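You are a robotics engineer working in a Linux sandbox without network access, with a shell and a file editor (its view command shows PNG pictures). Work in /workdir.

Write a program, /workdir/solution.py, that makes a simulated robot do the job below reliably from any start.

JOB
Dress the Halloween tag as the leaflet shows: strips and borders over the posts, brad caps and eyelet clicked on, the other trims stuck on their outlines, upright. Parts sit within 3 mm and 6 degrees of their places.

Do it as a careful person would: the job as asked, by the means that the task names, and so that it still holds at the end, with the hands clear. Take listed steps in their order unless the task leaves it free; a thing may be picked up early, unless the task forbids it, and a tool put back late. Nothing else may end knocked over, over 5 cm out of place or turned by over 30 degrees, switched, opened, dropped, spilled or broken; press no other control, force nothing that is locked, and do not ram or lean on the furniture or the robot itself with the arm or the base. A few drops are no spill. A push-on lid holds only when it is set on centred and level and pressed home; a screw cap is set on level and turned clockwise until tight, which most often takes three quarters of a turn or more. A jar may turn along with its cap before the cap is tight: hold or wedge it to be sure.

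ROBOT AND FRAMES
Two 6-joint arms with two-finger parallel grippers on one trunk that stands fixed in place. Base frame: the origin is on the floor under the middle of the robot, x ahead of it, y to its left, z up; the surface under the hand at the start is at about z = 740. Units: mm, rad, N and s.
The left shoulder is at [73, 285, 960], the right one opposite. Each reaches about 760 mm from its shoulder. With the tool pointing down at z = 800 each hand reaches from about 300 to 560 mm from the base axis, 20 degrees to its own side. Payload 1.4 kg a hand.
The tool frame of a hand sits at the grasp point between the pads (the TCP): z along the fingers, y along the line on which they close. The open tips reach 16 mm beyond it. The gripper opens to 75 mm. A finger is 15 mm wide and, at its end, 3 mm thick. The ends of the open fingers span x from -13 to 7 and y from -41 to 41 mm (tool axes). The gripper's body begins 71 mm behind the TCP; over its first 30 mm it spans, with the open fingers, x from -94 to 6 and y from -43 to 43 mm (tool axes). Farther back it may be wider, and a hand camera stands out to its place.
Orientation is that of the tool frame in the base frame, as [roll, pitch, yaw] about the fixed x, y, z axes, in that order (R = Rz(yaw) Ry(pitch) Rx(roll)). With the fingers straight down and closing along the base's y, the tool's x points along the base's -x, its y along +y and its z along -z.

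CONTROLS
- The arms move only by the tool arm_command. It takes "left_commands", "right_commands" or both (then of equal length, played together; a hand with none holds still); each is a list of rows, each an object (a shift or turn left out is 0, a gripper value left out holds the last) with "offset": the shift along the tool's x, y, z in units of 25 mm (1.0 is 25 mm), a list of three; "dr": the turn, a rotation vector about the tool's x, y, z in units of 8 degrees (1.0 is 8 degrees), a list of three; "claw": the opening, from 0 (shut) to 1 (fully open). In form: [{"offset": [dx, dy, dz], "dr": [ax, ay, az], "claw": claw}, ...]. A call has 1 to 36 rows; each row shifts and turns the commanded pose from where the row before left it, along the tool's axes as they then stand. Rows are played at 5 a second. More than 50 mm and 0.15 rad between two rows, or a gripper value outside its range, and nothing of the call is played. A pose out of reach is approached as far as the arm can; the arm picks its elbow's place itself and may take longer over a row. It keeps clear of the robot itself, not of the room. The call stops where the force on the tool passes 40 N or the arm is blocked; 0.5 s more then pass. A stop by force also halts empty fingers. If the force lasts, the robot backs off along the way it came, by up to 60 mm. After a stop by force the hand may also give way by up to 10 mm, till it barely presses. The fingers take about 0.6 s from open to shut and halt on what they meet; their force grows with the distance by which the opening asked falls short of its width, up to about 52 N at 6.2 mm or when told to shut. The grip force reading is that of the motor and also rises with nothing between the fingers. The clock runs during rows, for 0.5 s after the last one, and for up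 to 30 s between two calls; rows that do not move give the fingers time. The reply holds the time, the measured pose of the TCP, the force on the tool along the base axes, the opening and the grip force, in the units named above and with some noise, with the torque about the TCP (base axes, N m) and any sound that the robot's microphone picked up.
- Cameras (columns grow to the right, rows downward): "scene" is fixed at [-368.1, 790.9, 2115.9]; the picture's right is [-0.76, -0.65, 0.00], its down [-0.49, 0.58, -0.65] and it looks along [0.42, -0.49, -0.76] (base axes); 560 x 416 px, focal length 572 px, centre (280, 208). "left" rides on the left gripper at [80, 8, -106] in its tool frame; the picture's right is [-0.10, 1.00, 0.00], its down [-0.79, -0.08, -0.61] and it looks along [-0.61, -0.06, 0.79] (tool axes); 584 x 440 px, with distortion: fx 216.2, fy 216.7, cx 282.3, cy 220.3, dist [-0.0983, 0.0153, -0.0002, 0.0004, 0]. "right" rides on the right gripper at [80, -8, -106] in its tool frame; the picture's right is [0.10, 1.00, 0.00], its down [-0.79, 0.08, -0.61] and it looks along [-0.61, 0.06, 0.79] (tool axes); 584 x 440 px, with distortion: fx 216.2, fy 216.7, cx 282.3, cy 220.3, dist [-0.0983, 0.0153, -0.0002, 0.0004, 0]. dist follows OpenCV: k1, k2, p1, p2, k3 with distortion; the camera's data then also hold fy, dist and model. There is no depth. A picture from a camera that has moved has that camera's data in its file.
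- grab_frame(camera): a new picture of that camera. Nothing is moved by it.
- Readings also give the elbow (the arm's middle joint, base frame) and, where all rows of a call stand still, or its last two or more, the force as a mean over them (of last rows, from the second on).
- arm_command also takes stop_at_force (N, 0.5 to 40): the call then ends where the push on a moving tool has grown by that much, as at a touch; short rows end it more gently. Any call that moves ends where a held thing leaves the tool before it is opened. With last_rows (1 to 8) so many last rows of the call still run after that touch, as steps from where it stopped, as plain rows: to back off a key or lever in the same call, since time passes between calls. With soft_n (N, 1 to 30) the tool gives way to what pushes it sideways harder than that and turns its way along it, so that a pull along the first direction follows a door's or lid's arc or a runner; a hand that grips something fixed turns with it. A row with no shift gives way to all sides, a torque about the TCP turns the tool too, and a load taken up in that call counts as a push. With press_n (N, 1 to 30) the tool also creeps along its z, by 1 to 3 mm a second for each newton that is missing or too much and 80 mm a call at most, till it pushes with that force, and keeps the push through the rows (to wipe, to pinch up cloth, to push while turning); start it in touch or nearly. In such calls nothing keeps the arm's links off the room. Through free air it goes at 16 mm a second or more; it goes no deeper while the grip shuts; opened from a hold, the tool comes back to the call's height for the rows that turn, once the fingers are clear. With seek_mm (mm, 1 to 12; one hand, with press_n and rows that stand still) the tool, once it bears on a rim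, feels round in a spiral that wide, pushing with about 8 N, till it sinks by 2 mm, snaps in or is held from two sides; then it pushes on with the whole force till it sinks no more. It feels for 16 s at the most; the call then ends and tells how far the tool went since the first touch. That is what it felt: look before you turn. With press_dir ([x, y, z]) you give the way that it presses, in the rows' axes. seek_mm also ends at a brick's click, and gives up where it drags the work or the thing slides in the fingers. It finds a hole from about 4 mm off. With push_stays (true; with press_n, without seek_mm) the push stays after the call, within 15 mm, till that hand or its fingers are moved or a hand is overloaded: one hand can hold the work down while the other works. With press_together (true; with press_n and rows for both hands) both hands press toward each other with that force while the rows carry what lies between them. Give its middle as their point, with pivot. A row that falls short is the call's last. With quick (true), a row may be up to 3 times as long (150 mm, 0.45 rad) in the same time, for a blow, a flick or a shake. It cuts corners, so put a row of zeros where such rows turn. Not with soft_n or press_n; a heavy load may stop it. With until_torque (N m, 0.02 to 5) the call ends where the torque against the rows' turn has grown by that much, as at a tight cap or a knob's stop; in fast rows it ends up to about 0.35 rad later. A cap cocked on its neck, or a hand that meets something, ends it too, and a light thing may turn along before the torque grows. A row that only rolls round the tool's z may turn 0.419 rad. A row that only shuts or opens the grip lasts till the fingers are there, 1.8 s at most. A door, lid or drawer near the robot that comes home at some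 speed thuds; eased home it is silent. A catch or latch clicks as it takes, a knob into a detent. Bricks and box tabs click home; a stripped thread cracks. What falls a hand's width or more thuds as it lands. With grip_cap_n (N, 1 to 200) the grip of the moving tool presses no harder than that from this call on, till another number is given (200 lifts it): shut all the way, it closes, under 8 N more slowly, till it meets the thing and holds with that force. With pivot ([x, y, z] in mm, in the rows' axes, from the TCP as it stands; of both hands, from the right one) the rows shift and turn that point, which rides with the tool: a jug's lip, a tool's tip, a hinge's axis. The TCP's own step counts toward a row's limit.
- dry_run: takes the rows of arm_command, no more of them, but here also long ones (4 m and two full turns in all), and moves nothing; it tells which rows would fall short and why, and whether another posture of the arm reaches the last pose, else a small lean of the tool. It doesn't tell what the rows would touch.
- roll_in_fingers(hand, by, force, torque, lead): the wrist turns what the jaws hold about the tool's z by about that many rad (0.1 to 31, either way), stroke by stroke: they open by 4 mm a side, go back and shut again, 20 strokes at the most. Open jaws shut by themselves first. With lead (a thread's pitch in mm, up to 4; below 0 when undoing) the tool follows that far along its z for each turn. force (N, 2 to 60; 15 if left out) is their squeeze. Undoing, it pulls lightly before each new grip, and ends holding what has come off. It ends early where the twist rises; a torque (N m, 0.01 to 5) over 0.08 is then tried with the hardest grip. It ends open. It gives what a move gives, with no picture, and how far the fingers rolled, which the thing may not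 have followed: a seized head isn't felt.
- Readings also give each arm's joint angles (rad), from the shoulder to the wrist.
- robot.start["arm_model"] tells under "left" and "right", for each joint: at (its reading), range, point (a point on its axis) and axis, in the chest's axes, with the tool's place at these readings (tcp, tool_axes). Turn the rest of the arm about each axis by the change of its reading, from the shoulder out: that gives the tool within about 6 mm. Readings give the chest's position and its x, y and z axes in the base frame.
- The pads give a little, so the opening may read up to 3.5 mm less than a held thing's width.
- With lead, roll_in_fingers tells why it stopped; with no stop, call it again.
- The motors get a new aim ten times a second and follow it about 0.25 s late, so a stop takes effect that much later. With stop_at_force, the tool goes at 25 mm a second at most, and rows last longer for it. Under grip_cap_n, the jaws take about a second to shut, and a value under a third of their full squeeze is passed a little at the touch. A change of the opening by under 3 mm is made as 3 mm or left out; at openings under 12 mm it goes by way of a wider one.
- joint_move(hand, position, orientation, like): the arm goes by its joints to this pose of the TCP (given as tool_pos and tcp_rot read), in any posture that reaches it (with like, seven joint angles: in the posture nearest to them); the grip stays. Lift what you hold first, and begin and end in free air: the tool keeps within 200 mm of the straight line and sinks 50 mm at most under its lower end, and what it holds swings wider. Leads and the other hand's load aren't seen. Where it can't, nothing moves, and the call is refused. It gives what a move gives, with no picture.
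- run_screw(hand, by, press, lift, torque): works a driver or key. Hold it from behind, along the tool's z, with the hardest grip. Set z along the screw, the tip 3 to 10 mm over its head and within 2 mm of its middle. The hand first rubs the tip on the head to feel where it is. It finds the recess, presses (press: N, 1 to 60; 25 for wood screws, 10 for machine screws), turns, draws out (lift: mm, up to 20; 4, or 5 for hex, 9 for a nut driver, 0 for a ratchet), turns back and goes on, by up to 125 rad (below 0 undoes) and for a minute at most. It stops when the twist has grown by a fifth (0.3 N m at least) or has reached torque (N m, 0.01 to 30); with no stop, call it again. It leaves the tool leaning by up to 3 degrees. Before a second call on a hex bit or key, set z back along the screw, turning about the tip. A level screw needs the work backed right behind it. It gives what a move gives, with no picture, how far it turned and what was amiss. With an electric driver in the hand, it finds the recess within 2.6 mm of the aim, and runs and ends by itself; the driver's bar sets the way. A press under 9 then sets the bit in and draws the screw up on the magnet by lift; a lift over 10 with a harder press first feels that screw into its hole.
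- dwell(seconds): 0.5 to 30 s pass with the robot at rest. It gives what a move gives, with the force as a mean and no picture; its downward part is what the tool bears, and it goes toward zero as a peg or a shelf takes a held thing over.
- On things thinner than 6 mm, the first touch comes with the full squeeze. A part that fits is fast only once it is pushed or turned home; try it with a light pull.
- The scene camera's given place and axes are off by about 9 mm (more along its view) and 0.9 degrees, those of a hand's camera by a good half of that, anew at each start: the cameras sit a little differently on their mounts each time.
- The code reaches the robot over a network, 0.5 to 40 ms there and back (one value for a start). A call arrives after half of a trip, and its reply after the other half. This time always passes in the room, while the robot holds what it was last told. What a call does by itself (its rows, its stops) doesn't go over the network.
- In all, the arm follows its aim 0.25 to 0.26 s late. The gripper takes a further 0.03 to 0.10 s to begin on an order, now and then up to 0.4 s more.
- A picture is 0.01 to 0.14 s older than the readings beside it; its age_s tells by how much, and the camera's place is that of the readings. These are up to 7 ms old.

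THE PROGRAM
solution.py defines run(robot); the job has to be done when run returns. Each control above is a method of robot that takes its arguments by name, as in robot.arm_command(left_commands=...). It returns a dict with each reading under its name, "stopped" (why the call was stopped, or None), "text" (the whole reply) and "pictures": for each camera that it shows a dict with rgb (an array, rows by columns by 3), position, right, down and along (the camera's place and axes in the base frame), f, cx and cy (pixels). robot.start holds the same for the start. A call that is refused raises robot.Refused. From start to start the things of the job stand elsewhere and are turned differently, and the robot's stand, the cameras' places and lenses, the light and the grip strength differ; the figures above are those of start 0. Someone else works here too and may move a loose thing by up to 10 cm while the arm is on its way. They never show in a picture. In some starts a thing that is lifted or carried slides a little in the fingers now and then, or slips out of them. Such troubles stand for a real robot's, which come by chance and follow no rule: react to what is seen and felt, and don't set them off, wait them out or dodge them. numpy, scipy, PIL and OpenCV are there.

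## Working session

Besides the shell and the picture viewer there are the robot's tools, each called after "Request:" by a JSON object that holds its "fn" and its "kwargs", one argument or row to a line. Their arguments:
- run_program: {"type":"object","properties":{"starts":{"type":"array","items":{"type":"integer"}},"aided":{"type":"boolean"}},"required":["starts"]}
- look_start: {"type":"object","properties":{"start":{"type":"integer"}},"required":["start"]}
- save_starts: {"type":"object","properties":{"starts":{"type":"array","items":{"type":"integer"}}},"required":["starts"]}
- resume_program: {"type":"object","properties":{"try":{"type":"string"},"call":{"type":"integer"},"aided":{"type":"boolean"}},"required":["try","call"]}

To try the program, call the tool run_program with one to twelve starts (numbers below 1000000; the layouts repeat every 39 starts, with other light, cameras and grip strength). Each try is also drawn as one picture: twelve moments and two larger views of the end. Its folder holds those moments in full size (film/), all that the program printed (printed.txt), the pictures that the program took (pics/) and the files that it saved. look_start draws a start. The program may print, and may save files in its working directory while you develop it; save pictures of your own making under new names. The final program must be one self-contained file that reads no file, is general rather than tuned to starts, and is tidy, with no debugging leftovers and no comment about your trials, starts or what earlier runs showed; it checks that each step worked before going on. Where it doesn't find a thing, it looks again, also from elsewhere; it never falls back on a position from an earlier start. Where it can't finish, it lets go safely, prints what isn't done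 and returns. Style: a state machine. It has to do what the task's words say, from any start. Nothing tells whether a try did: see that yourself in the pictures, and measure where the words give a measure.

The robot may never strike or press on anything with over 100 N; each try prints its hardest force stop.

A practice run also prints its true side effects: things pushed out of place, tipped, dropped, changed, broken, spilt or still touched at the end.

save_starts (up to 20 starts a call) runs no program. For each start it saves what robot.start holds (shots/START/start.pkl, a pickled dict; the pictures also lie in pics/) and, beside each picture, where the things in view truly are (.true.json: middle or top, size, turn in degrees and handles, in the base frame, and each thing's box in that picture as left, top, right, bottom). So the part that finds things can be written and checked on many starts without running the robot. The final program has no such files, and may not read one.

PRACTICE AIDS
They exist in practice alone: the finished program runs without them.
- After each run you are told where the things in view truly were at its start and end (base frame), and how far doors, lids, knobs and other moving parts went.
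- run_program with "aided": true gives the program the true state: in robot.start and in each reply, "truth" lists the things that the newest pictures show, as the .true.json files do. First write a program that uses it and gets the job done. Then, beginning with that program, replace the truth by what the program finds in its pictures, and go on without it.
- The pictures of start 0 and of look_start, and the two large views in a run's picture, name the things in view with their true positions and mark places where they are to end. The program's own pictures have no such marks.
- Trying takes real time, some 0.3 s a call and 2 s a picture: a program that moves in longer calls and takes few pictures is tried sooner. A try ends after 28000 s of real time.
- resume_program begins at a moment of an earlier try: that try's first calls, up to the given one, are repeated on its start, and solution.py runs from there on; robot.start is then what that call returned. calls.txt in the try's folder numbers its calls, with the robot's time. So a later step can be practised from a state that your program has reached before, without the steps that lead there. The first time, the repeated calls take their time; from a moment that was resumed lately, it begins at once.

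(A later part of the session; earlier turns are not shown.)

```bash
cd /workdir && cat src/h_job.py
```

```text
# ---------------------------------------------------------------- the job

class State(enum.Enum):
    WAKE = "find the tag and learn each arm's errors"
    CHOOSE = "take up the next place on the leaflet"
    SEARCH = "look for parts that are not known"
    APPROACH = "go over the part and find it anew"
    REACH = "bring the open fingers round it"
    GRIP = "take it and see how it sits in the fingers"
    CARRY = "bring it over its place"
    SEAT = "lower it over its posts or into its hole"
    CLICK = "press it home"
    LAY = "lay it on its outline, or set it aside"
    RELEASE = "let go, and take a trim up again if it lies a little off"
    PRESS = "stick the trim on, with the fingertips"
    CHECK = "see that it sits right"
    RECOVER = "get clear after a setback"
    INSPECT = "look over the whole tag"
    FINISH = "take the hands away and report"
    DONE = "nothing is left"


PARKS = {"left": (250, 480, 960), "right": (260, -370, 960)}        # in the base frame
# Poses for the left hand, mirrored for the right: place, yaw, tilt and roll in degrees.
TAG_SEEKING = (((340, 150, 920), -25, 10, 0), ((380, 200, 900), -60, 10, 0), ((340, 40, 920), 0, 10, 0))    # base frame
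LESSONS = (((-70, 150, 140), -10, -5, 0), ((-100, 170, 80), -85, 5, 0), ((0, 30, 55), -60, 20, 0),
           ((-20, 30, 55), 0, 15, 0), ((-40, 10, 55), -35, -10, 15))
LOOKOUTS = at_height([*itertools.product((-150, -10, 130), (-380, -240, -100, 70, 230)), (215, -290)], BOARD_Z)
HOPS = ((0, 0), (0, 0), (1.6, 0), (-1.6, 0), (0, 1.4), (0, -1.4), (-3, 0), (3, 0), (-4.6, 0))    # along and across the camera's view
RAMP = np.array([0.3, 0.55, 0.8, 1, 1, 1, 0.6, 0.2, 0])
STICKING = 10.0         # N to press a trim on
FIRM_SQUEEZE = 48.0     # N on a part that only needs pressing home
ALLOWANCES = (0.47, 0.53, 0.6, 0.7)     # the share of the tolerance that a trim may use up, laying after laying
SLIDING = (3.0, 0.8, 3.0), (1.5, 6.0, 1.5)      # how far a part may slide in the fingers, mm and degrees
FAINT = (CAP, EYELET, BAT)      # at their places these hardly stand out from what is behind them
TRIES, SETBACKS = 24, 60        # approaches for one place, and setbacks in all, before it gives up


def mirror_pose(arm, place, yaw, tilt, roll):
    side = -arm.sign
    return frame(np.multiply(place, (1, side, 1)), tool_turn(side * yaw * DEG, tilt * DEG, side * roll * DEG))


def hover_over(arm, tool, load=NO_POINTS):
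    return within_reach(arm, raised(shifted(tool, EZ * HOVER), np.r_[FINGERTIP, BODY_SKIN, load], POST_HEIGHT + 7))


def sighting(arm, relief, pick, item):
    """The pose from which a part is made out before it is taken.

    Leant far, the camera meets glare or sees it too flat; a small part must stay in sight between the fingers.
    """
    tool, small = pick.tool, item.kind.radius < 25
    tilt = math.atan2(-tool[2, 0], -tool[2, 2])
    for share in (1, 0.7, 0.4):
        steeper = hover_over(arm, tool @ about(FINGERTIP[0], EY * share * (tilt - np.clip(tilt, -8 * DEG, 22 * DEG))))
        for pose in reachable(arm, steeper, 6, 30 if small else 60, 0.03):
            hidden = small and abs((pose - steeper)[:3, 3] @ tool[:3, 1]) > 6 or not arm.sees_past_plate(pose, item.middle)
            if not hidden and arm.joints_for(pose)[2] > ELBOW_STEADY and relief.room(pose, pick.gap, 3) > 4:
                return pose
    pose = hover_over(arm, tool)
    beside = None if arm.sees_past_plate(pose, item.middle) else viewpoint([arm], relief, item.middle, 0)[1]
    return pose if beside is None else beside


def heading_of(tool):
    return math.atan2(-tool[0, 1], tool[1, 1])


class Job:
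    """The state machine: one method for each state, which gives the next."""

    def __init__(self, robot):
        self.robot, self.arms = robot, [Arm(robot, "left"), Arm(robot, "right")]
        self.bench, self.places = Bench(), leaflet()
        self.bench.items = [Item(kind, flat(x, y, STAND_Z)) for kind, x, y in STANDS]
        self.missing, self.lookouts, self.allowances, self.rounds, self.setbacks = [], [], [], 0, 0
        self.place = self.item = self.plan = self.hold = self.goal = self.opening = None

    def run(self):
        state = State.WAKE
        while state is not State.DONE:
            try:
                state = getattr(self, state.name.lower())()
            except (Setback, self.robot.Refused) as why:
                print(f"Setback in {state.name.lower()}: {why}")
                self.setbacks += 1
                state = State.RECOVER if self.setbacks < SETBACKS and state is not State.FINISH else State.FINISH

    # -- moving and looking

    def other(self, arm):
        return self.arms[arm is self.arms[0]]

    def load(self):
        return carry(self.hold.pose, self.item.kind.corners) if self.hold else NO_POINTS

    def move(self, arm, pose, gap=None):
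        """Take a hand over everything to a pose."""
        self.arm = arm
        arm.renew_aim()
        relief = Relief(self.bench.bodies(but=self.hold and self.item))
        goals = route(arm, relief, arm.pose, pose, max(arm.gap, gap or 0), self.load())
        if not goals or not arm.allows(goals, gap):
            raise Setback(f"the {arm.side} hand has no way there")
        arm.follow(goals, gap, rest=1)
        if abs(arm.q - goals[-1]).max() > 0.03:
            arm.aim_known = False
            arm.renew_aim()

    def park(self, arm):
        if not arm.parked:
            self.move(arm, arm.base() @ frame(PARKS[arm.side], tool_turn(-arm.sign * 25 * DEG, 10 * DEG)))
            arm.parked = True

    def travel(self, arm, pose, gap=None):
        """The other hand makes way, then this one goes."""
        self.park(self.other(arm))
        self.move(arm, pose, gap)

    def look(self, learn=True, search=0):
        """A picture from the working hand, set right by the tag where that is in view."""
        view = self.arm.snap()
        if self.hold:
            self.item.pose = self.arm.pose @ self.hold.pose
        view.heed(self.bench.blockers())
        view.anchored = self.arm.see_tag(view, search, learn) is not None
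        return view

    def look_at(self, point, turn=0):
        arm, pose = viewpoint(self.arms, Relief(self.bench.bodies()), point, turn)
        if arm is None:
            return None
        self.travel(arm, pose, FULL_GAP)
        return self.look()

    def see_hold(self, mm, degrees, learn=True):
        """Look how the part sits in the fingers; the scatter is along the view, across it and in height."""
        view = self.look(learn)
        tool = view.pose @ inv(self.arm.mount())
        self.item.pose = tool @ self.hold.pose
        fit = self.bench.fit(view, self.item, level_spread(self.item.pose, mm, degrees, heading_of(tool)), 4.0)
        if fit.score < 0.7 or not fit.sure:
            slid = self.bench.fit(view, self.item, level_spread(self.item.pose, *SLIDING, heading_of(tool)), 6.0)
            fit = slid if slid.sure and slid.score > fit.score + (0.17 if fit.sure else 0.07) else fit
        if fit.sure:
            self.item.pose, self.hold = fit.pose, Hold(inv(tool) @ fit.pose, self.hold.width)
        return fit.sure

    def still_held(self):
        if abs(self.arm.gap - self.hold.width + 1) > 3:
            raise Setback(f"the {self.item.kind.name} is not between the fingers")

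    def align(self, pose):
        """Bring the held part to a pose in the air, as closely as the arm can."""
        arm, kind = self.arm, self.item.kind
        arm.glide(pose @ inv(self.hold.pose))
        arm.steer(pose @ inv(self.hold.pose), carry(self.hold.pose, kind.anchors), 1.0, 1.2, 4)
        self.still_held()
        self.see_hold(0.3, 0.4)
        arm.steer(pose @ inv(self.hold.pose), carry(self.hold.pose, kind.anchors), 0.7, 1.0, 8)

    def planned(self, ask):
        """What a planner answers for the part in hand; if nothing, then one that keeps smaller margins."""
        return next(filter(None, (ask(Planner(self.arms, self.bench, self.item, bold)) for bold in (False, True))), None)

    def recentred(self, tool, hold, learn):
        """The tool's pose for taking the part, shifted to where a new picture shows it."""
        item = self.item
        item.pose = tool @ hold.pose
        fit = self.bench.fit(self.look(learn), item, level_spread(item.pose, (2, 2, 0.4), 1.0), 3.0)
        return shifted(tool, (fit.pose - item.pose)[:3, 3] * (1, 1, 0) * fit.sure)

    def new_round(self, near):
        """List the points to look at for parts, beginning with this one."""
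        self.lookouts = [near, *sorted(LOOKOUTS, key=lambda point: norm(point - near))]
        self.rounds += 1

    def lose(self, item):
        self.bench.items = [other for other in self.bench.items if other is not item]
        self.missing += [item] * (not item.kind.round)
        self.new_round(np.r_[item.middle[:2], BOARD_Z])

    def fault(self, view, place):
        """By how much a placed part is off, as a share of what is allowed; None if it cannot be seen."""
        item = place.item or self.item
        scatter = ((2, 2, 1.5), 2.5) if place.fix is Fix.POSTS else ((2, 2, 0.3), (0.6, 0.6, 3))
        fit = self.bench.fit(view, item, level_spread(item.pose, *scatter), 3.5)
        seen = fit.score > 0.33 if item.kind in FAINT else fit.sure and (fit.score > 0.56 or place.fix is Fix.GLUE)
        if not (seen and view.anchored):
            return None
        item.pose = fit.pose
        turn = lean_of(fit.pose) if item.kind.round else norm(rotvec(inv(place.pose) @ fit.pose))
        high = (carry(fit.pose, item.kind.anchors) - carry(place.pose, item.kind.anchors))[:, 2].max()
        share = max(norm((fit.pose - place.pose)[:2, 3]) / 3, turn / (6 * DEG), high / 3)
        if place.fix is Fix.POSTS:
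            return share / 1.8      # on its posts, a part cannot be a little off
        return share * 0.7 if item.kind is BAT and fit.score < 0.6 else share       # a poor fit scatters

    def to_redo(self, fault, limit):
        """Whether the part is to be taken again; if it is over the limit but still within bounds, only where that is easy."""
        if fault is None or fault > 1:
            return True
        return fault > limit and self.place.tries < TRIES // 2 and self.planned(lambda planner: planner.direct(planner.here, self.place))

    def seated(self):
        """Whether the part stands in its hole or on its post."""
        place, pose = self.place, self.item.pose
        return place.fix is Fix.CLICK and norm((pose - place.pose)[:2, 3]) < 3.5 and lean_of(pose) < 25 * DEG

    def todo(self):
        """The places still open; one that cannot be filled is passed over, unless the caps would lock it out."""
        return [place for place in self.places if place.item is None and (place.tries < TRIES or place.fix is Fix.POSTS)]

    def tick_off(self):
        self.place.item, self.item.placed, self.arm.snapped = self.item, True, False

    def set_down(self):
        """Lower the part in hand onto whatever is under it, and let go."""
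        arm = self.arm
        room = Relief(self.bench.bodies(but=self.item)).over(carry(arm.pose, np.r_[self.load(), finger_points(round(arm.gap))]))
        arm.glide(shifted(arm.pose, -EZ * room))
        self.item.pose, self.hold = arm.pose @ self.hold.pose, None
        arm.grip(arm.gap + 9)
        arm.glide(hover_over(arm, arm.pose))

    # -- the states

    def wake(self):
        arm = self.arm = next(arm for arm in self.arms if not arm.taught)
        other, views = self.other(arm), []
        arm.start_over(other.base() if other.taught else arm.from_base)
        found = other.taught or self.look(search=200).anchored
        for pose in TAG_SEEKING:
            if not found:
                self.travel(arm, arm.base() @ mirror_pose(arm, *pose))
                found = self.look(search=200).anchored
        relief = Relief(self.bench.bodies())
        for lesson in LESSONS * found:
            poses = reachable(arm, mirror_pose(arm, *lesson), 18, 220, 0.08)
            pose = next((pose for pose in poses if relief.room(pose, FULL_GAP, 5) > 5), None)
            if pose is not None:
                self.travel(arm, pose)
                view = self.look(search=70 * (len(views) < 2))
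                views += [view] * view.anchored
        if len(views) < 3:
            self.arms.reverse()
            self.setbacks += SETBACKS // 6
            raise Setback(f"the {arm.side} hand cannot make out the tag")
        arm.taught = True
        for view in views:
            self.bench.notice(view)
        self.new_round(np.array([-90.0, -270.0, BOARD_Z]))
        return State.CHOOSE if other.taught else State.WAKE

    def choose(self):
        todo = self.todo()
        if not todo or todo[0].tries >= TRIES:
            return State.FINISH if todo else State.INSPECT
        self.place = place = todo[0]
        kinds = [place.kind for place in todo]
        if self.lookouts and any(len(self.bench.loose(kind)) < kinds.count(kind) for kind in kinds):
            return State.SEARCH
        self.lookouts, items = [], sorted(self.bench.loose(place.kind), key=lambda item: norm(item.middle - place.pose[:3, 3]))
        for self.item in items:
            self.plan = self.planned(lambda planner: planner.plan(place))
            if self.plan:
                return State.APPROACH
        print(f"No {place.kind.name} is in {'reach' if items else 'sight'}; looking again.")
        place.tries += TRIES // 4
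        for item in items or self.bench.alike(place.kind):
            item.votes = {}
            view = self.look_at(item.middle, (0, 60, -60)[place.tries // 6 % 3])
            if not (view and self.bench.confirm(view, item)):
                self.lose(item)
        if not items:
            self.new_round(place.pose[:3, 3])
        return State.CHOOSE

    def search(self):
        point = self.lookouts.pop(0)
        view = self.look_at(point, (0, 0, 60, -60)[self.rounds % 4])
        if view:
            for item in list(self.missing):
                pose = self.bench.seek(view, item, point)
                if pose is not None:
                    item.pose = pose
                    self.missing.remove(item)
                    self.bench.items.append(item)
            self.bench.notice(view)
        return State.CHOOSE

    def approach(self):
        item, old, place, before = self.item, self.plan, self.place, self.item.pose
        place.tries += 1
        self.goal, self.allowances, old.arm.snapped = None, list(ALLOWANCES), False
        self.travel(old.arm, sighting(old.arm, Relief(self.bench.bodies()), old.pick, item), old.pick.gap)
        view = self.look()
        found = self.seated() and self.fault(view, place) is not None or self.bench.confirm(view, item)
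        if not found or item.kind is not place.kind:
            print(f"The {place.kind.name} is not where it was.")
            if item.kind is place.kind:
                self.bench.failed[item.kind].append(old.pick.tool)
                self.lose(item)
            return State.CHOOSE
        if place.fix is Fix.POSTS and abs(carry(item.pose, item.kind.anchors) - carry(place.pose, item.kind.anchors)).max() < 1.5:
            self.tick_off()
            return State.CHOOSE
        unmoved = norm((item.pose - before)[:3, 3]) < 15 and item.pose[:3, 2] @ before[:3, 2] > 0.9
        plan = unmoved and self.planned(lambda planner: planner.again(old)) or self.planned(lambda planner: planner.plan(place))
        if plan is None or place.tries > TRIES:
            return State.CHOOSE
        self.plan, change = replace(plan, sighted=True), inv(old.pick.tool) @ plan.pick.tool
        settled_on = unmoved and old.sighted or norm(change[:3, 3]) < 14 and norm(rotvec(change)) < 17 * DEG
        return State.REACH if plan.arm is old.arm and settled_on else State.APPROACH

    def reach(self):
        arm, tool, hold = self.arm, self.plan.pick.tool, self.plan.hold
        pads = np.array([(0, side * hold.width / 2, TIP) for side in (1, -1)])
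        if norm(rotvec(inv(arm.pose) @ tool)) > 12 * DEG or norm((arm.pose - tool)[:2, 3]) > 20:
            self.move(arm, hover_over(arm, tool), self.plan.pick.gap)
            tool = self.recentred(tool, hold, True)
        if (arm.pose - tool)[2, 3] > 8:
            above = within_reach(arm, shifted(tool, EZ * 18))
            arm.glide(above, pitch=5, gap=self.plan.pick.gap)
            arm.steer(above, pads, 2.0, 6.0)
            arm.glide(tool)
        arm.steer(tool, pads, 1.2, 0.6)
        tool = self.recentred(tool, hold, False)
        arm.settle(tool, pads, 1.5, 0.8)
        self.plan = replace(self.plan, pick=replace(self.plan.pick, tool=tool))
        return State.GRIP

    def grip(self):
        arm, item, tool, hold = self.arm, self.item, self.plan.pick.tool, self.plan.hold
        slip = (tool[:3, 3] - arm.pose[:3, 3]) @ tool[:3, :3] * (1, 0, 1)
        item.votes = {}
        arm.grip(0, FIRM_SQUEEZE if self.seated() else item.kind.squeeze)
        if abs(arm.gap - hold.width + 1) > 3:
            raise Setback(f"the fingers have not closed on the {item.kind.name}")
        self.hold = Hold(shifted(hold.pose, slip), hold.width)
        if self.seated():
            self.plan, self.goal, self.opening = replace(self.plan, place=self.place), self.place.pose, self.plan.pick.gap
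            return State.CLICK
        arm.glide(shifted(arm.pose, EZ * 8), pitch=2.5)
        arm.glide(hover_over(arm, tool, self.load()), pitch=5)
        self.still_held()
        self.see_hold((1.5, 0.7, 0.7), (1.0, 2.5, 1.0))
        return State.CARRY

    def carry(self):
        arm, before = self.arm, self.hold
        put = self.planned(lambda planner: planner.put(arm, self.hold, self.plan.place, True))
        if put is None:
            raise Setback(f"the {self.item.kind.name} sits badly in the fingers")
        self.goal, self.opening = put.tool @ self.hold.pose, put.gap
        self.opening += 3 * (self.item.kind is CAT)       # a finger may rest against the bone border, which is fast by then
        self.travel(arm, hover_over(arm, put.tool, self.load()))
        self.still_held()
        self.see_hold(0.5, 0.7)
        change = inv(before.pose) @ self.hold.pose
        if norm(change[:3, 3]) > 2 or norm(rotvec(change)) > 3 * DEG:
            return State.CARRY
        return State.SEAT if self.plan.place.fix in (Fix.POSTS, Fix.CLICK) else State.LAY

    def seat(self):
        arm, kind = self.arm, self.item.kind
        top, depths = (0.0, (1.0, 0.5)) if kind is EYELET else (POST_HEIGHT, (3.0, 2.0))
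        for hop in HOPS:
            goal = shifted(self.goal, rot(EZ * heading_of(arm.pose)) @ (*hop, 0))
            self.align(shifted(goal, EZ * (top + 1.8 - carry(goal, kind.anchors)[:, 2].min())))
            arm.glide(goal @ inv(self.hold.pose), pitch=1.0, rest=1)
            for pressed, depth in enumerate(depths):
                if pressed:
                    arm.push(carry(self.hold.pose, kind.anchors.mean(0)), (3, 5, 5, 2))
                self.still_held()
                sure = self.see_hold(0.4, (0.7, 0.7 if kind.round else 3.0, 0.7), learn=False) or kind.round
                if arm.snapped or sure and carry(self.item.pose, kind.anchors)[:, 2].max() < top - depth:
                    return State.CLICK if self.plan.place.fix is Fix.CLICK else State.RELEASE
            arm.glide(shifted(arm.pose, EZ * 4))
        raise Setback(f"the {kind.name} does not go {Fix.POSTS.value if top else 'into its hole'}")

    def click(self):
        arm, start, middle = self.arm, self.arm.pose, carry(self.hold.pose, self.item.kind.middle)
        forces = (24, 28, 32) if self.item.kind is EYELET else (19, 23, 27)
        with contextlib.suppress(Setback):      # after a stop the part is let go where it stands, lest it lift the tag
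            for force in forces[:1 if lean_of(self.goal) > 3 * DEG else None]:      # held aslant, more would only slide it
                if not arm.snapped and arm.miss(start, middle[None])[0] < 2.5:
                    arm.push(middle, RAMP * force)
        return State.RELEASE

    def lay(self):
        def over(height):
            return shifted(self.goal, EZ * height) @ inv(self.hold.pose), carry(self.hold.pose, kind.anchors)

        arm, kind, aside = self.arm, self.item.kind, self.plan.place.fix is Fix.NONE
        for _ in range(3):
            for height in (6,) if aside else np.arange(kind.height + 3, 3, -6.2):     # in steps, lest it catch on a neighbour
                arm.glide(over(height)[0], pitch=3.5)
                arm.steer(*over(height), 2.0 if aside else 1.5, 2.5)
            if aside:
                arm.glide(over(-0.7)[0], pitch=1.5, rest=1)
                return State.RELEASE
            if arm.miss(*over(height))[1] < 3.5:
                self.align(shifted(self.goal, EZ * 1.2))
                arm.settle(*over(1.2), 0.7, 1.0)
                if max(arm.miss(*over(1.2))) < 3.5:
                    return State.RELEASE
        raise Setback(f"the {kind.name} does not come down on its outline")

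    def release(self):
        arm, item, place = self.arm, self.item, self.plan.place
        if place.fix is not Fix.CLICK:
            self.still_held()
        if place.fix is not Fix.GLUE:
            arm.play([arm.q])
        hold, self.hold = self.hold, None
        item.pose = self.goal if place.fix is Fix.NONE else place.pose
        arm.grip(self.opening)
        if place.fix is Fix.GLUE and self.allowances and (self.fault(self.look(), place) or 0) > self.allowances.pop(0):
            tool = shifted(arm.pose, item.pose[:3, 3] - carry(arm.pose, hold.pose[:3, 3]))
            self.plan = replace(self.plan, hold=hold, pick=Stance(0, tool, self.opening))
            arm.glide(shifted(arm.pose, EZ * (tool - arm.pose)[2, 3]))
            return State.GRIP
        arm.glide(shifted(arm.pose, EZ * 8), hover_over(arm, arm.pose), pitch=3.5)
        if place.fix is Fix.NONE:
            item.distance, item.votes = math.inf, {(item.kind, round(lean_of(place.pose) / DEG)): 2 * FULL_VOTE}
            self.bench.notice(self.look())
            if item not in self.bench.items:
                self.lose(item)
            return State.CHOOSE
        if place.fix is Fix.GLUE:
            return State.PRESS
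        if place.fix is Fix.CLICK and not arm.snapped:
            print(f"The {item.kind.name} has not clicked; taking it anew where it stands.")
            self.bench.failed[item.kind].append(self.goal @ inv(hold.pose))
            item.pose = shifted(place.pose, EZ * 1.5)
            return State.CHOOSE
        self.tick_off()
        return State.CHECK if place.fix is Fix.POSTS else State.CHOOSE

    def press(self):
        arm, item, turn = self.arm, self.item, self.arm.pose[:3, :3]
        if self.to_redo(self.fault(self.look(), self.place) or 0, 0.85):
            print(f"The {item.kind.name} is off its outline; taking it again.")
            return State.CHOOSE
        tip = FINGERTIP[0] + EX * 5.5 * np.clip(-turn[2, 0] / 0.1, -1, 1)
        tool = frame(carry(item.pose, EZ * item.kind.height) - turn @ tip, turn)
        arm.grip(0, FREE_GRIP)
        if arm.gap > 3:
            raise Setback("the fingers do not shut")
        arm.glide(shifted(tool, EZ * 5), pitch=4)
        arm.steer(shifted(tool, EZ * 5), tip[None], 0.2 * np.ptp(item.kind.outline, axis=0).min(), 5.0)
        for slack in (3.5, 3.5, 5.0):
            arm.glide(shifted(tool, -1.5 * EZ), pitch=2.5)
            arm.push(tip, RAMP * STICKING)
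            if arm.miss(tool, tip[None])[1] < slack:
                break
        else:
            raise Setback(f"the fingertips have not met the {item.kind.name}")
        arm.glide(shifted(arm.pose, EZ * 4), hover_over(arm, tool), pitch=4)
        arm.grip(FULL_GAP)
        self.tick_off()
        return State.CHECK

    def check(self):
        place, item = self.place, self.item
        fault = self.fault(self.look(), place) if self.arm.pose[2, 2] < -0.88 else None
        for turn in (0, 60, -60):
            if fault is None or turn == 0 and fault > 0.6:
                view = self.look_at(place.pose[:3, 3], turn)
                fault = view and self.fault(view, place)
        if self.to_redo(fault, 0.72 if place.fix is Fix.GLUE and place.tries < 6 else 0.85):
            print(f"The {item.kind.name} is not right; taking it again.")
            place.item, item.placed = None, False
        elif item.kind is CAT:
            for later in self.places:
                later.pose = blend(later.pose, item.pose @ inv(place.pose) @ later.pose, 0.5 * (later.kind is BAT))
        return State.CHOOSE

    def recover(self):
        arm = self.arm
        if arm.snapped and self.place.fix is Fix.CLICK and self.seated():
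            self.item.pose, self.hold = self.place.pose, None
            self.tick_off()
        elif self.item and self.plan:
            putting = self.hold and self.goal is not None
            self.bench.failed[self.item.kind].append(self.goal @ inv(self.hold.pose) if putting else self.plan.pick.tool)
        if self.hold and abs(arm.gap - self.hold.width + 1) > 3:
            self.item.pose, self.hold = arm.pose @ self.hold.pose, None
            self.lose(self.item)
        if not self.hold and self.plan and arm.gap < self.plan.pick.gap - 3:
            arm.grip(self.plan.pick.gap)
        arm.glide(hover_over(arm, shifted(arm.pose, EZ * (8 - HOVER)), self.load()), pitch=4)
        arm.renew_aim()
        if not self.hold:
            return State.CHOOSE if all(arm.taught for arm in self.arms) else State.WAKE
        self.still_held()
        self.see_hold(2.0, 8.0)
        self.item.pose = arm.pose @ self.hold.pose
        plan = self.planned(lambda planner: planner.aside(arm, self.hold, self.place))
        if plan is None:
            self.set_down()
            self.lose(self.item)
            return State.CHOOSE
        self.plan = replace(plan, pick=self.plan.pick)
        return State.CARRY

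    def inspect(self):
        faults = {place: [] for place in self.places if place.item and place.fix is Fix.GLUE}
        for point in ((-50, 0, 0), (30, 0, 0)):
            view = self.look_at(np.array(point, float))
            for place, found in faults.items():
                found += filter(None, [view and self.fault(view, place)])
        for place, found in faults.items():
            self.place, self.item = place, place.item
            if self.to_redo(np.mean(found) if found else None, 0.9):
                print(f"The {place.kind.name} has moved; taking it again.")
                place.item.placed, place.item = False, None
        return State.CHOOSE if self.todo() else State.FINISH

    def finish(self):
        if self.hold:
            with contextlib.suppress(Setback, self.robot.Refused):
                self.set_down()
        for arm in self.arms:
            with contextlib.suppress(Setback, self.robot.Refused):
                self.park(arm)
        undone = [place for place in self.places if place.item is None]
        print("\n".join(f"Not done: the {place.kind.name} is not {place.fix.value}." for place in undone) or "The tag is dressed.")
        return State.DONE


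def run(robot):
    Job(robot).run()
```

```bash
cd /workdir && cat runs/052_start688/printed.txt | tail -40; grep -n "APPROACH\|!!\|confirm\|fault" runs/052_start688/trace.txt | cut -c1-160 | tail -90
```

```text
TIMEOUT
Setback in carry: stopped in row 1 (right hand): the held thing left the tool; the commanded pose is now the measured one
Setback in carry: the bone border sits badly in the fingers
Setback in grip: the fingers have not closed on the pumpkin border
The brad cap is not where it was. x4
No brad cap is in reach; looking again.
Setback in seat: the brad cap does not go over its posts
Setback in lay: the cat picture does not come down on its outline
The eyelet has not clicked; taking it anew where it stands.
The eyelet is not where it was.
calls 1467 sim 1911 real 3600 cpu 96 tries [2, 1, 2, 3, 1, 1, 1, 12, 2, 2, 2, 2, 1, 1, 1, 20]
135:     confirm True bone border [ 33.  230.9   3. ] lean 0 yaw -0 
167:     fault bone border 0.04 
169:[219 t301 r486 c49] APPROACH pumpkin border left at [ 96.3 280.   13.2] 90/0/-13 gap 26 cost 13.8 to NONE [ 35. 230.   3.]
171:     confirm True pumpkin border [100.8 230.7   3. ] lean 1 yaw 0 
181:!! Setback in grip: the fingers have not closed on the pumpkin border
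184:[247 t336 r529 c52] APPROACH pumpkin border left at [ 96.5 281.6  15. ] -90/8/13 gap 30 cost 14.3 to POSTS [-100.    0.    3.]
186:     confirm True pumpkin border [ 92.9 231.7   2.9] lean 0 yaw -35 
187:[251 t349 r541 c53] APPROACH pumpkin border left at [ 60.9 191.6  16.2] -125/8/7 gap 30 cost 9.8 to POSTS [-100.    0.    3.]
189:     confirm True pumpkin border [ 93.2 230.5   2.7] lean 1 yaw -35 
224:     fault pumpkin border 0.09 
226:[304 t408 r638 c54] APPROACH brad cap right at [ 121.2 -107.8   13.5] 15/39/0 gap 30 cost 6.4 to CLICK [76. 50.  6.]
228:     confirm True brad cap [ 125.1 -107.6   -5.1] lean 0 yaw -38 
263:[347 t465 r731 c56] APPROACH brad cap right at [-139.5 -128.    13.8] 30/28/0 gap 30 cost 4.5 to CLICK [ 76. -50.   6.]
265:     confirm True brad cap [-137.4 -127.3   -5.1] lean 0 yaw -131 
298:[378 t504 r793 c57] APPROACH brad cap right at [-203.9  -56.1    4.3] 30/0/0 gap 30 cost 2.8 to CLICK [-100.   50.    6.]
300:     confirm True brad cap [-205.6  -55.7  -13. ] lean 0 yaw -28 
335:[409 t546 r868 c58] APPROACH brad cap left at [-50.4 241.7  26.7] -15/16/0 gap 30 cost 3.4 to CLICK [-100.  -50.    6.]
337:     confirm False brad cap [-50.5 241.7   8. ] lean 0 yaw -72 
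338:!! The brad cap is not where it was.
340:!! No brad cap is in reach; looking again.
342:     confirm False brad cap [ 147.1 -299.   -13.1] lean 0 yaw -133 
344:[420 t568 r894 c59] APPROACH brad cap right at [ 128.7 -294.    13.6] 15/34/0 gap 30 cost 4.7 to CLICK [-100.  -50.    6.]
346:     confirm False brad cap [ 131.5 -293.2   -5. ] lean 0 yaw 50 
347:!! The brad cap is not where it was.
352:[426 t574 r903 c60] APPROACH brad cap right at [ 129.5 -292.4   13.6] -30/34/0 gap 30 cost 5.2 to CLICK [-100.  -50.    6.]
354:     confirm False brad cap [ 132.  -293.8   -5. ] lean 0 yaw -33 
355:!! The brad cap is not where it was.
363:[435 t584 r917 c61] APPROACH brad cap right at [ 129.2 -290.3   13.5] 45/39/0 gap 30 cost 6.4 to CLICK [-100.  -50.    6.]
365:     confirm False brad cap [ 132.2 -287.2   -5.1] lean 0 yaw 42 
366:!! The brad cap is not where it was.
371:[441 t594 r932 c62] APPROACH brad cap right at [ 130.1 -288.1   13.6] 0/34/0 gap 30 cost 6.3 to CLICK [-100.  -50.    6.]
373:     confirm True brad cap [ 132.1 -289.2   -5.1] lean 0 yaw 29 
516:!! Setback in seat: the brad cap does not go over its posts
532:[564 t720 r1212 c65] APPROACH brad cap right at [-152.2  -64.4   12.2] 45/0/0 gap 30 cost 2.6 to CLICK [-100.  -50.    6.]
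534:     confirm True brad cap [-151.8  -64.2   -5. ] lean 0 yaw 160 
570:[599 t762 r1287 c67] APPROACH cat picture left at [-40.  236.1  19.7] -90/48/0 gap 68 cost 13.0 to GLUE [33.  0.  0.]
572:     confirm True cat picture [-39.3 230.6   2.9] lean 0 yaw 0 
620:!! Setback in lay: the cat picture does not come down on its outline
635:[720 t891 r1464 c71] APPROACH cat picture right at [-120.   115.6   12.8] 90/39/0 gap 68 cost 10.6 to GLUE [33.  0.  0.]
637:     confirm True cat picture [-124.5  123.    -5.2] lean 0 yaw 1 
665:     fault cat picture 0.27 
670:     fault cat picture 0.35 
676:     fault cat picture 0.27 
678:[764 t953 r1867 c73] APPROACH bat left at [-124.   230.    19.9] 0/0/0 gap 49 cost 8.8 to NONE [-100.  100.   -5.]
680:     confirm True bat [-123.2  229.8    3. ] lean 0 yaw -0 
702:[796 t994 r1915 c73] APPROACH bat right at [-101.6   98.4   13.7] 45/28/0 gap 49 cost 5.9 to GLUE [ 48.6 -10.4   4.9]
704:     confirm True bat [-99.5 101.5  -4.6] lean 0 yaw 45 
732:     fault bat 0.27 
736:     fault bat 0.22 
741:     fault bat 0.39 
743:[838 t1048 r1984 c75] APPROACH poison label right at [  92.7 -190.    21.4] 0/28/0 gap 50 cost 9.5 to NONE [  20. -100.   -5.]
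745:     confirm True poison label [  95.3 -189.6    3. ] lean 0 yaw 0 
766:[860 t1077 r2018 c75] APPROACH poison label right at [  19.2 -100.8   13.7] 45/22/0 gap 44 cost 4.7 to GLUE [-20.   20.5   0. ]
768:     confirm True poison label [  20.3 -103.2   -4.8] lean 0 yaw -45 
796:     fault poison label 0.11 
800:     fault poison label 0.11 
805:     fault poison label 0.13 
807:[899 t1125 r2078 c76] APPROACH venom label right at [  93.9 -270.    21.4] 0/22/0 gap 51 cost 8.1 to NONE [ -30. -130.   -5.]
809:     confirm True venom label [  96.  -272.7    2.9] lean 0 yaw -0 
831:[927 t1162 r2118 c77] APPROACH venom label right at [ -30.  -125.5   13.5] 90/16/0 gap 39 cost 4.3 to GLUE [-20.  -20.5   0. ]
833:     confirm True venom label [ -27.5 -132.7   -4.8] lean 0 yaw -0 
860:     fault venom label 0.11 
864:     fault venom label 0.19 
869:     fault venom label 0.24 
871:[959 t1202 r2164 c78] APPROACH orange rosette right at [ -25.5 -196.9   14.7] 15/16/0 gap 37 cost 2.4 to GLUE [-59.  28.   0.]
873:     confirm True orange rosette [ -26.1 -197.6   -4.9] lean 0 yaw 16 
902:     fault orange rosette 0.06 
906:     fault orange rosette 0.06 
911:     fault orange rosette 0.05 
913:[994 t1244 r2212 c79] APPROACH purple rosette right at [  22.4 -232.8   22.1] 15/8/0 gap 37 cost 2.5 to GLUE [-59.   0.   0.]
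915:     confirm True purple rosette [  20.6 -231.1    3. ] lean 0 yaw 46 
943:     fault purple rosette 0.39 
948:     fault purple rosette 0.47 
955:     fault purple rosette 0.45 
957:[1041 t1296 r2662 c80] APPROACH green rosette right at [ -18.7 -290.7   14.1] 0/8/0 gap 37 cost 2.0 to GLUE [-59. -28.   0.]
959:     confirm True green rosette [ -20.8 -291.6   -4.9] lean 0 yaw 121 
989:     fault green rosette 0.48 
1012:     fault green rosette 0.36 
1016:     fault green rosette 0.46 
1021:     fault green rosette 0.4 
1023:[1100 t1364 r2986 c81] APPROACH eyelet right at [ -98.7 -259.6   14.7] 60/-33/0 gap 32 cost 10.1 to CLICK [104.   0.   0.]
1025:     confirm True eyelet [-107.6 -275.3    4.3] lean 92 yaw 57 
1131:!! The eyelet has not clicked; taking it anew where it stands.
1133:[1189 t1458 r3158 c84] APPROACH eyelet right at [98.7 -1.4 17.7] 15/44/0 gap 32 cost 5.4 to CLICK [104.   0.   0.]
1136:     fault eyelet None 
1137:     confirm False eyelet [104.    0.    1.5] lean 0 yaw 0 
1138:!! The eyelet is not where it was.
1191:!! No eyelet is in sight; looking again.
1244:!! No eyelet is in sight; looking again.
1297:!! No eyelet is in sight; looking again.
```

```bash
cd /workdir && cat runs/052_start679/printed.txt | tail -40; grep -n "APPROACH\|!!\|confirm\|fault" runs/052_start679/trace.txt | cut -c1-160 | head -120
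```

```text
Setback in grip: the fingers have not closed on the pumpkin border x3
The brad cap is not where it was. x16
The tag is dressed.
calls 997 sim 1365 real 3277 cpu 73 tries [1, 1, 1, 7, 17, 1, 3, 1, 2, 2, 2, 2, 1, 1, 2, 2]
15:[37 t47 r74 c6] APPROACH strip right at [   0.2 -105.    18.5] 0/16/0 gap 28 cost 2.8 to POSTS [-12. -50.   0.]
17:     confirm True strip [  -0.1 -105.     3.1] lean 0 yaw -0 
45:     fault strip 0.12 
47:[70 t86 r138 c8] APPROACH strip left at [ -1.9 105.   18.7] 0/28/0 gap 28 cost 4.5 to POSTS [-12.  50.   0.]
49:     confirm True strip [  0.1 104.9   3. ] lean 0 yaw 0 
77:     fault strip 0.07 
79:[105 t130 r221 c18] APPROACH bone border left at [ 32.6 257.7  16.5] 90/-26/-10 gap 34 cost 13.9 to POSTS [76.  0.  3.]
81:     confirm True bone border [ 36.1 230.3   2.8] lean 1 yaw 0 
118:     fault bone border 0.06 
120:[147 t196 r322 c23] APPROACH pumpkin border left at [ 95.6 281.8  16.1] -90/16/13 gap 30 cost 13.4 to POSTS [-100.    0.    3.]
122:     confirm True pumpkin border [101.  234.2   2.9] lean 0 yaw 0 
132:!! Setback in grip: the fingers have not closed on the pumpkin border
135:[173 t229 r374 c27] APPROACH pumpkin border left at [ 97.1 284.1  13.3] 90/0/-13 gap 26 cost 15.0 to NONE [ 35. 230.   3.]
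137:     confirm True pumpkin border [ 90.  236.6   0.6] lean 6 yaw -27 
138:[177 t243 r388 c27] APPROACH pumpkin border left at [109.8 283.5  16.8] -118/-22/11 gap 30 cost 10.7 to NONE [ 35. 230.   3.]
140:     confirm True pumpkin border [ 90.6 239.1   0.9] lean 7 yaw -26 
151:!! Setback in grip: the fingers have not closed on the pumpkin border
154:[201 t278 r431 c31] APPROACH pumpkin border left at [107.9 282.6  17.8] 62/34/-10 gap 30 cost 16.2 to NONE [ 35. 230.   3.]
156:     confirm True pumpkin border [ 90.7 238.3   0.6] lean 5 yaw -26 
178:[233 t325 r489 c32] APPROACH pumpkin border left at [ 35.  239.8  19.9] -90/22/0 gap 43 cost 5.3 to POSTS [-100.    0.    3.]
180:     confirm True pumpkin border [ 34.9 233.6   4.2] lean 1 yaw 0 
188:!! Setback in grip: the fingers have not closed on the pumpkin border
191:[249 t353 r520 c34] APPROACH pumpkin border left at [ 33.4 242.6  15.6] -90/7/7 gap 43 cost 6.8 to POSTS [-100.    0.    3.]
193:     confirm True pumpkin border [ 26.7 229.9   0.8] lean 24 yaw 3 
194:[252 t357 r526 c35] APPROACH pumpkin border left at [ 21.6 181.2  15.4] -87/29/24 gap 19 cost 10.8 to POSTS [-100.    0.    3.]
196:     confirm True pumpkin border [ 27.7 229.    1.1] lean 24 yaw 3 
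224:     fault pumpkin border 0.12 
226:[280 t392 r579 c36] APPROACH brad cap right at [ 119.4 -137.8   13.5] 15/39/0 gap 30 cost 6.0 to CLICK [76. 50.  6.]
228:     confirm False brad cap [ 123.6 -136.7   -5.1] lean 0 yaw -49 
229:!! The brad cap is not where it was.
234:[288 t407 r594 c37] APPROACH brad cap right at [ 121.1 -136.4   13.5] -15/39/0 gap 30 cost 6.0 to CLICK [76. 50.  6.]
236:     confirm False brad cap [ 125.3 -137.5   -5. ] lean 0 yaw 19 
237:!! The brad cap is not where it was.
242:[294 t415 r603 c38] APPROACH brad cap right at [ 122.3 -140.5   13.5] 45/39/0 gap 30 cost 7.1 to CLICK [76. 50.  6.]
244:     confirm False brad cap [ 125.3 -137.5   -5. ] lean 0 yaw -54 
245:!! The brad cap is not where it was.
250:[300 t423 r613 c39] APPROACH brad cap right at [ 121.  -134.3   13. ] -30/44/0 gap 30 cost 8.2 to CLICK [76. 50.  6.]
252:     confirm False brad cap [ 125.1 -136.7   -5. ] lean 0 yaw -72 
253:!! The brad cap is not where it was.
258:[306 t432 r624 c39] APPROACH brad cap right at [ 120.6 -139.9   13.5] 30/39/0 gap 30 cost 8.5 to CLICK [76. 50.  6.]
260:     confirm False brad cap [ 124.3 -137.8   -5. ] lean 0 yaw 77 
261:!! The brad cap is not where it was.
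266:[312 t441 r635 c40] APPROACH brad cap right at [ 121.2 -137.6   13.5] 0/39/0 gap 30 cost 9.1 to CLICK [76. 50.  6.]
268:     confirm False brad cap [ 125.5 -137.6   -5. ] lean 0 yaw 27 
269:!! The brad cap is not where it was.
274:[318 t448 r645 c41] APPROACH brad cap right at [ 122.1 -142.1   12.6] 60/48/0 gap 30 cost 10.4 to CLICK [76. 50.  6.]
276:     confirm False brad cap [ 124.9 -137.3   -5. ] lean 0 yaw 166 
277:!! The brad cap is not where it was.
282:[324 t457 r656 c41] APPROACH brad cap right at [ 120.4 -134.4   13. ] -30/44/0 gap 30 cost 11.0 to CLICK [76. 50.  6.]
284:     confirm False brad cap [ 124.5 -136.8   -5. ] lean 0 yaw -110 
285:!! The brad cap is not where it was.
290:[331 t468 r669 c42] APPROACH brad cap right at [ 120.1 -140.2   13.5] 30/39/0 gap 30 cost 11.5 to CLICK [76. 50.  6.]
292:     confirm False brad cap [ 123.8 -138.1   -5. ] lean 0 yaw 94 
293:!! The brad cap is not where it was.
298:[337 t476 r678 c43] APPROACH brad cap right at [ 120.3 -137.6   13.5] 0/39/0 gap 30 cost 12.1 to CLICK [76. 50.  6.]
300:     confirm False brad cap [ 124.6 -137.6   -5. ] lean 0 yaw 85 
301:!! The brad cap is not where it was.
306:[343 t483 r686 c43] APPROACH brad cap right at [ 121.8 -142.2   12.6] 60/48/0 gap 30 cost 13.2 to CLICK [76. 50.  6.]
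308:     confirm False brad cap [ 124.7 -137.4   -5. ] lean 0 yaw -167 
309:!! The brad cap is not where it was.
314:[349 t492 r695 c44] APPROACH brad cap right at [ 120.6 -134.5   13. ] -30/44/0 gap 30 cost 13.7 to CLICK [76. 50.  6.]
316:     confirm False brad cap [ 124.7 -136.8   -5. ] lean 0 yaw 29 
317:!! The brad cap is not where it was.
322:[355 t501 r704 c45] APPROACH brad cap right at [ 118.7 -139.5   12.6] 15/48/0 gap 30 cost 14.3 to CLICK [76. 50.  6.]
324:     confirm False brad cap [ 124.1 -138.    -5. ] lean 0 yaw 81 
325:!! The brad cap is not where it was.
330:[361 t509 r713 c46] APPROACH brad cap right at [ 121.8 -140.5   13.5] 45/39/0 gap 30 cost 15.2 to CLICK [76. 50.  6.]
332:     confirm False brad cap [ 124.8 -137.5   -5. ] lean 0 yaw 10 
333:!! The brad cap is not where it was.
338:[367 t518 r723 c46] APPROACH brad cap right at [ 120.8 -135.6   13.5] -15/39/0 gap 30 cost 15.9 to CLICK [76. 50.  6.]
340:     confirm False brad cap [ 124.9 -136.7   -5. ] lean 0 yaw 94 
341:!! The brad cap is not where it was.
346:[373 t526 r731 c47] APPROACH brad cap right at [ 120.7 -138.8   13.5] 15/39/0 gap 30 cost 16.9 to CLICK [76. 50.  6.]
348:     confirm False brad cap [ 124.8 -137.7   -5. ] lean 0 yaw 21 
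349:!! The brad cap is not where it was.
354:[379 t533 r740 c47] APPROACH brad cap right at [ 121.4 -142.6   12.7] 60/48/0 gap 30 cost 16.8 to CLICK [76. 50.  6.]
356:     confirm True brad cap [ 123.3 -138.3   -5.2] lean 0 yaw 160 
385:[411 t571 r806 c48] APPROACH brad cap right at [ -44.1 -194.6   13.9] 0/28/0 gap 30 cost 7.6 to CLICK [ 76. -50.   6.]
387:     confirm True brad cap [ -42.6 -194.1   -5.1] lean 0 yaw 140 
418:[438 t606 r871 c52] APPROACH brad cap left at [-205.6   78.9    3.9] -45/48/0 gap 30 cost 18.8 to NONE [-153.9   67.8    2.8]
420:     confirm True brad cap [-199.2   73.4   -1. ] lean 180 yaw -61 
444:[464 t651 r935 c53] APPROACH brad cap left at [-143.9   73.5   13.6] 30/-26/0 gap 30 cost 12.6 to NONE [-150.   70.   -5.]
446:     confirm True brad cap [-153.2   67.     2.8] lean 90 yaw 30 
470:[492 t695 r992 c55] APPROACH brad cap left at [-149.8   72.4   13. ] -45/8/0 gap 30 cost 2.7 to CLICK [-100.   50.    6.]
472:     confirm True brad cap [-150.7   72.7   -5. ] lean 0 yaw -161 
504:[516 t732 r1043 c56] APPROACH brad cap right at [-204.7  -74.2    4.3] 30/0/0 gap 30 cost 2.8 to CLICK [-100.  -50.    6.]
506:     confirm True brad cap [-203.3  -73.7  -13. ] lean 0 yaw -142 
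538:[542 t768 r1098 c58] APPROACH cat picture left at [-40.  230.   19.3] -90/0/0 gap 68 cost 14.7 to NONE [-100.  150.   -5.]
540:     confirm True cat picture [-39.8 230.2   2.9] lean 0 yaw 0 
560:[568 t806 r1151 c60] APPROACH cat picture right at [-104.   146.    12.3] 45/44/0 gap 68 cost 11.4 to GLUE [33.  0.  0.]
562:     confirm True cat picture [-100.8  150.2   -5. ] lean 0 yaw -45 
591:     fault cat picture 0.24 
596:     fault cat picture 0.18 
603:     fault cat picture 0.13 
605:[622 t881 r1585 c62] APPROACH bat left at [-124.   230.    19.9] 0/0/0 gap 49 cost 8.2 to NONE [-100.  100.   -5.]
607:     confirm True bat [-124.   230.2    3. ] lean 0 yaw 0 
627:[646 t915 r1623 c62] APPROACH bat right at [-101.6   98.4   13.7] 45/28/0 gap 49 cost 5.3 to GLUE [ 48.6 -10.2   5. ]
629:     confirm True bat [-100.3  100.    -4.6] lean 0 yaw 45 
657:     fault bat 0.46 
662:     fault bat 0.29 
669:     fault bat 0.37 
671:[688 t969 r1967 c64] APPROACH poison label right at [  92.7 -190.    21.4] 0/28/0 gap 50 cost 9.2 to NONE [ -30. -130.   -5.]
673:     confirm True poison label [  95.1 -189.4    3. ] lean 0 yaw 0 
696:[714 t1000 r2005 c64] APPROACH poison label right at [ -30.  -130.    12.2] -45/0/0 gap 44 cost 4.4 to GLUE [-20.   20.5   0. ]
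698:     confirm True poison label [ -30.2 -130.1   -4.7] lean 0 yaw 45 
726:     fault poison label 0.13 
730:     fault poison label 0.22 
735:     fault poison label 0.17 
737:[752 t1047 r2065 c65] APPROACH venom label right at [  92.7 -270.    21.4] 0/28/0 gap 51 cost 8.3 to NONE [ -30. -130.   -5.]
739:     confirm True venom label [  94.9 -269.8    3. ] lean 0 yaw 0 
761:[779 t1084 r2103 c66] APPROACH venom label right at [ -30.  -126.    12.2] -90/0/0 gap 39 cost 4.0 to GLUE [-20.  -20.5   0. ]
763:     confirm True venom label [ -31.  -130.6   -4.7] lean 0 yaw -0 
790:     fault venom label 0.2 
795:     fault venom label 0.2 
803:     fault venom label 0.2 
805:[812 t1125 r2523 c67] APPROACH orange rosette right at [  20.2 -170.2   23.1] 0/16/0 gap 37 cost 2.7 to GLUE [-59.  28.   0.]
807:     confirm True orange rosette [  20.8 -170.3    3. ] lean 1 yaw 137 
836:     fault orange rosette 0.15 
841:     fault orange rosette 0.16 
848:     fault orange rosette 0.14 
```

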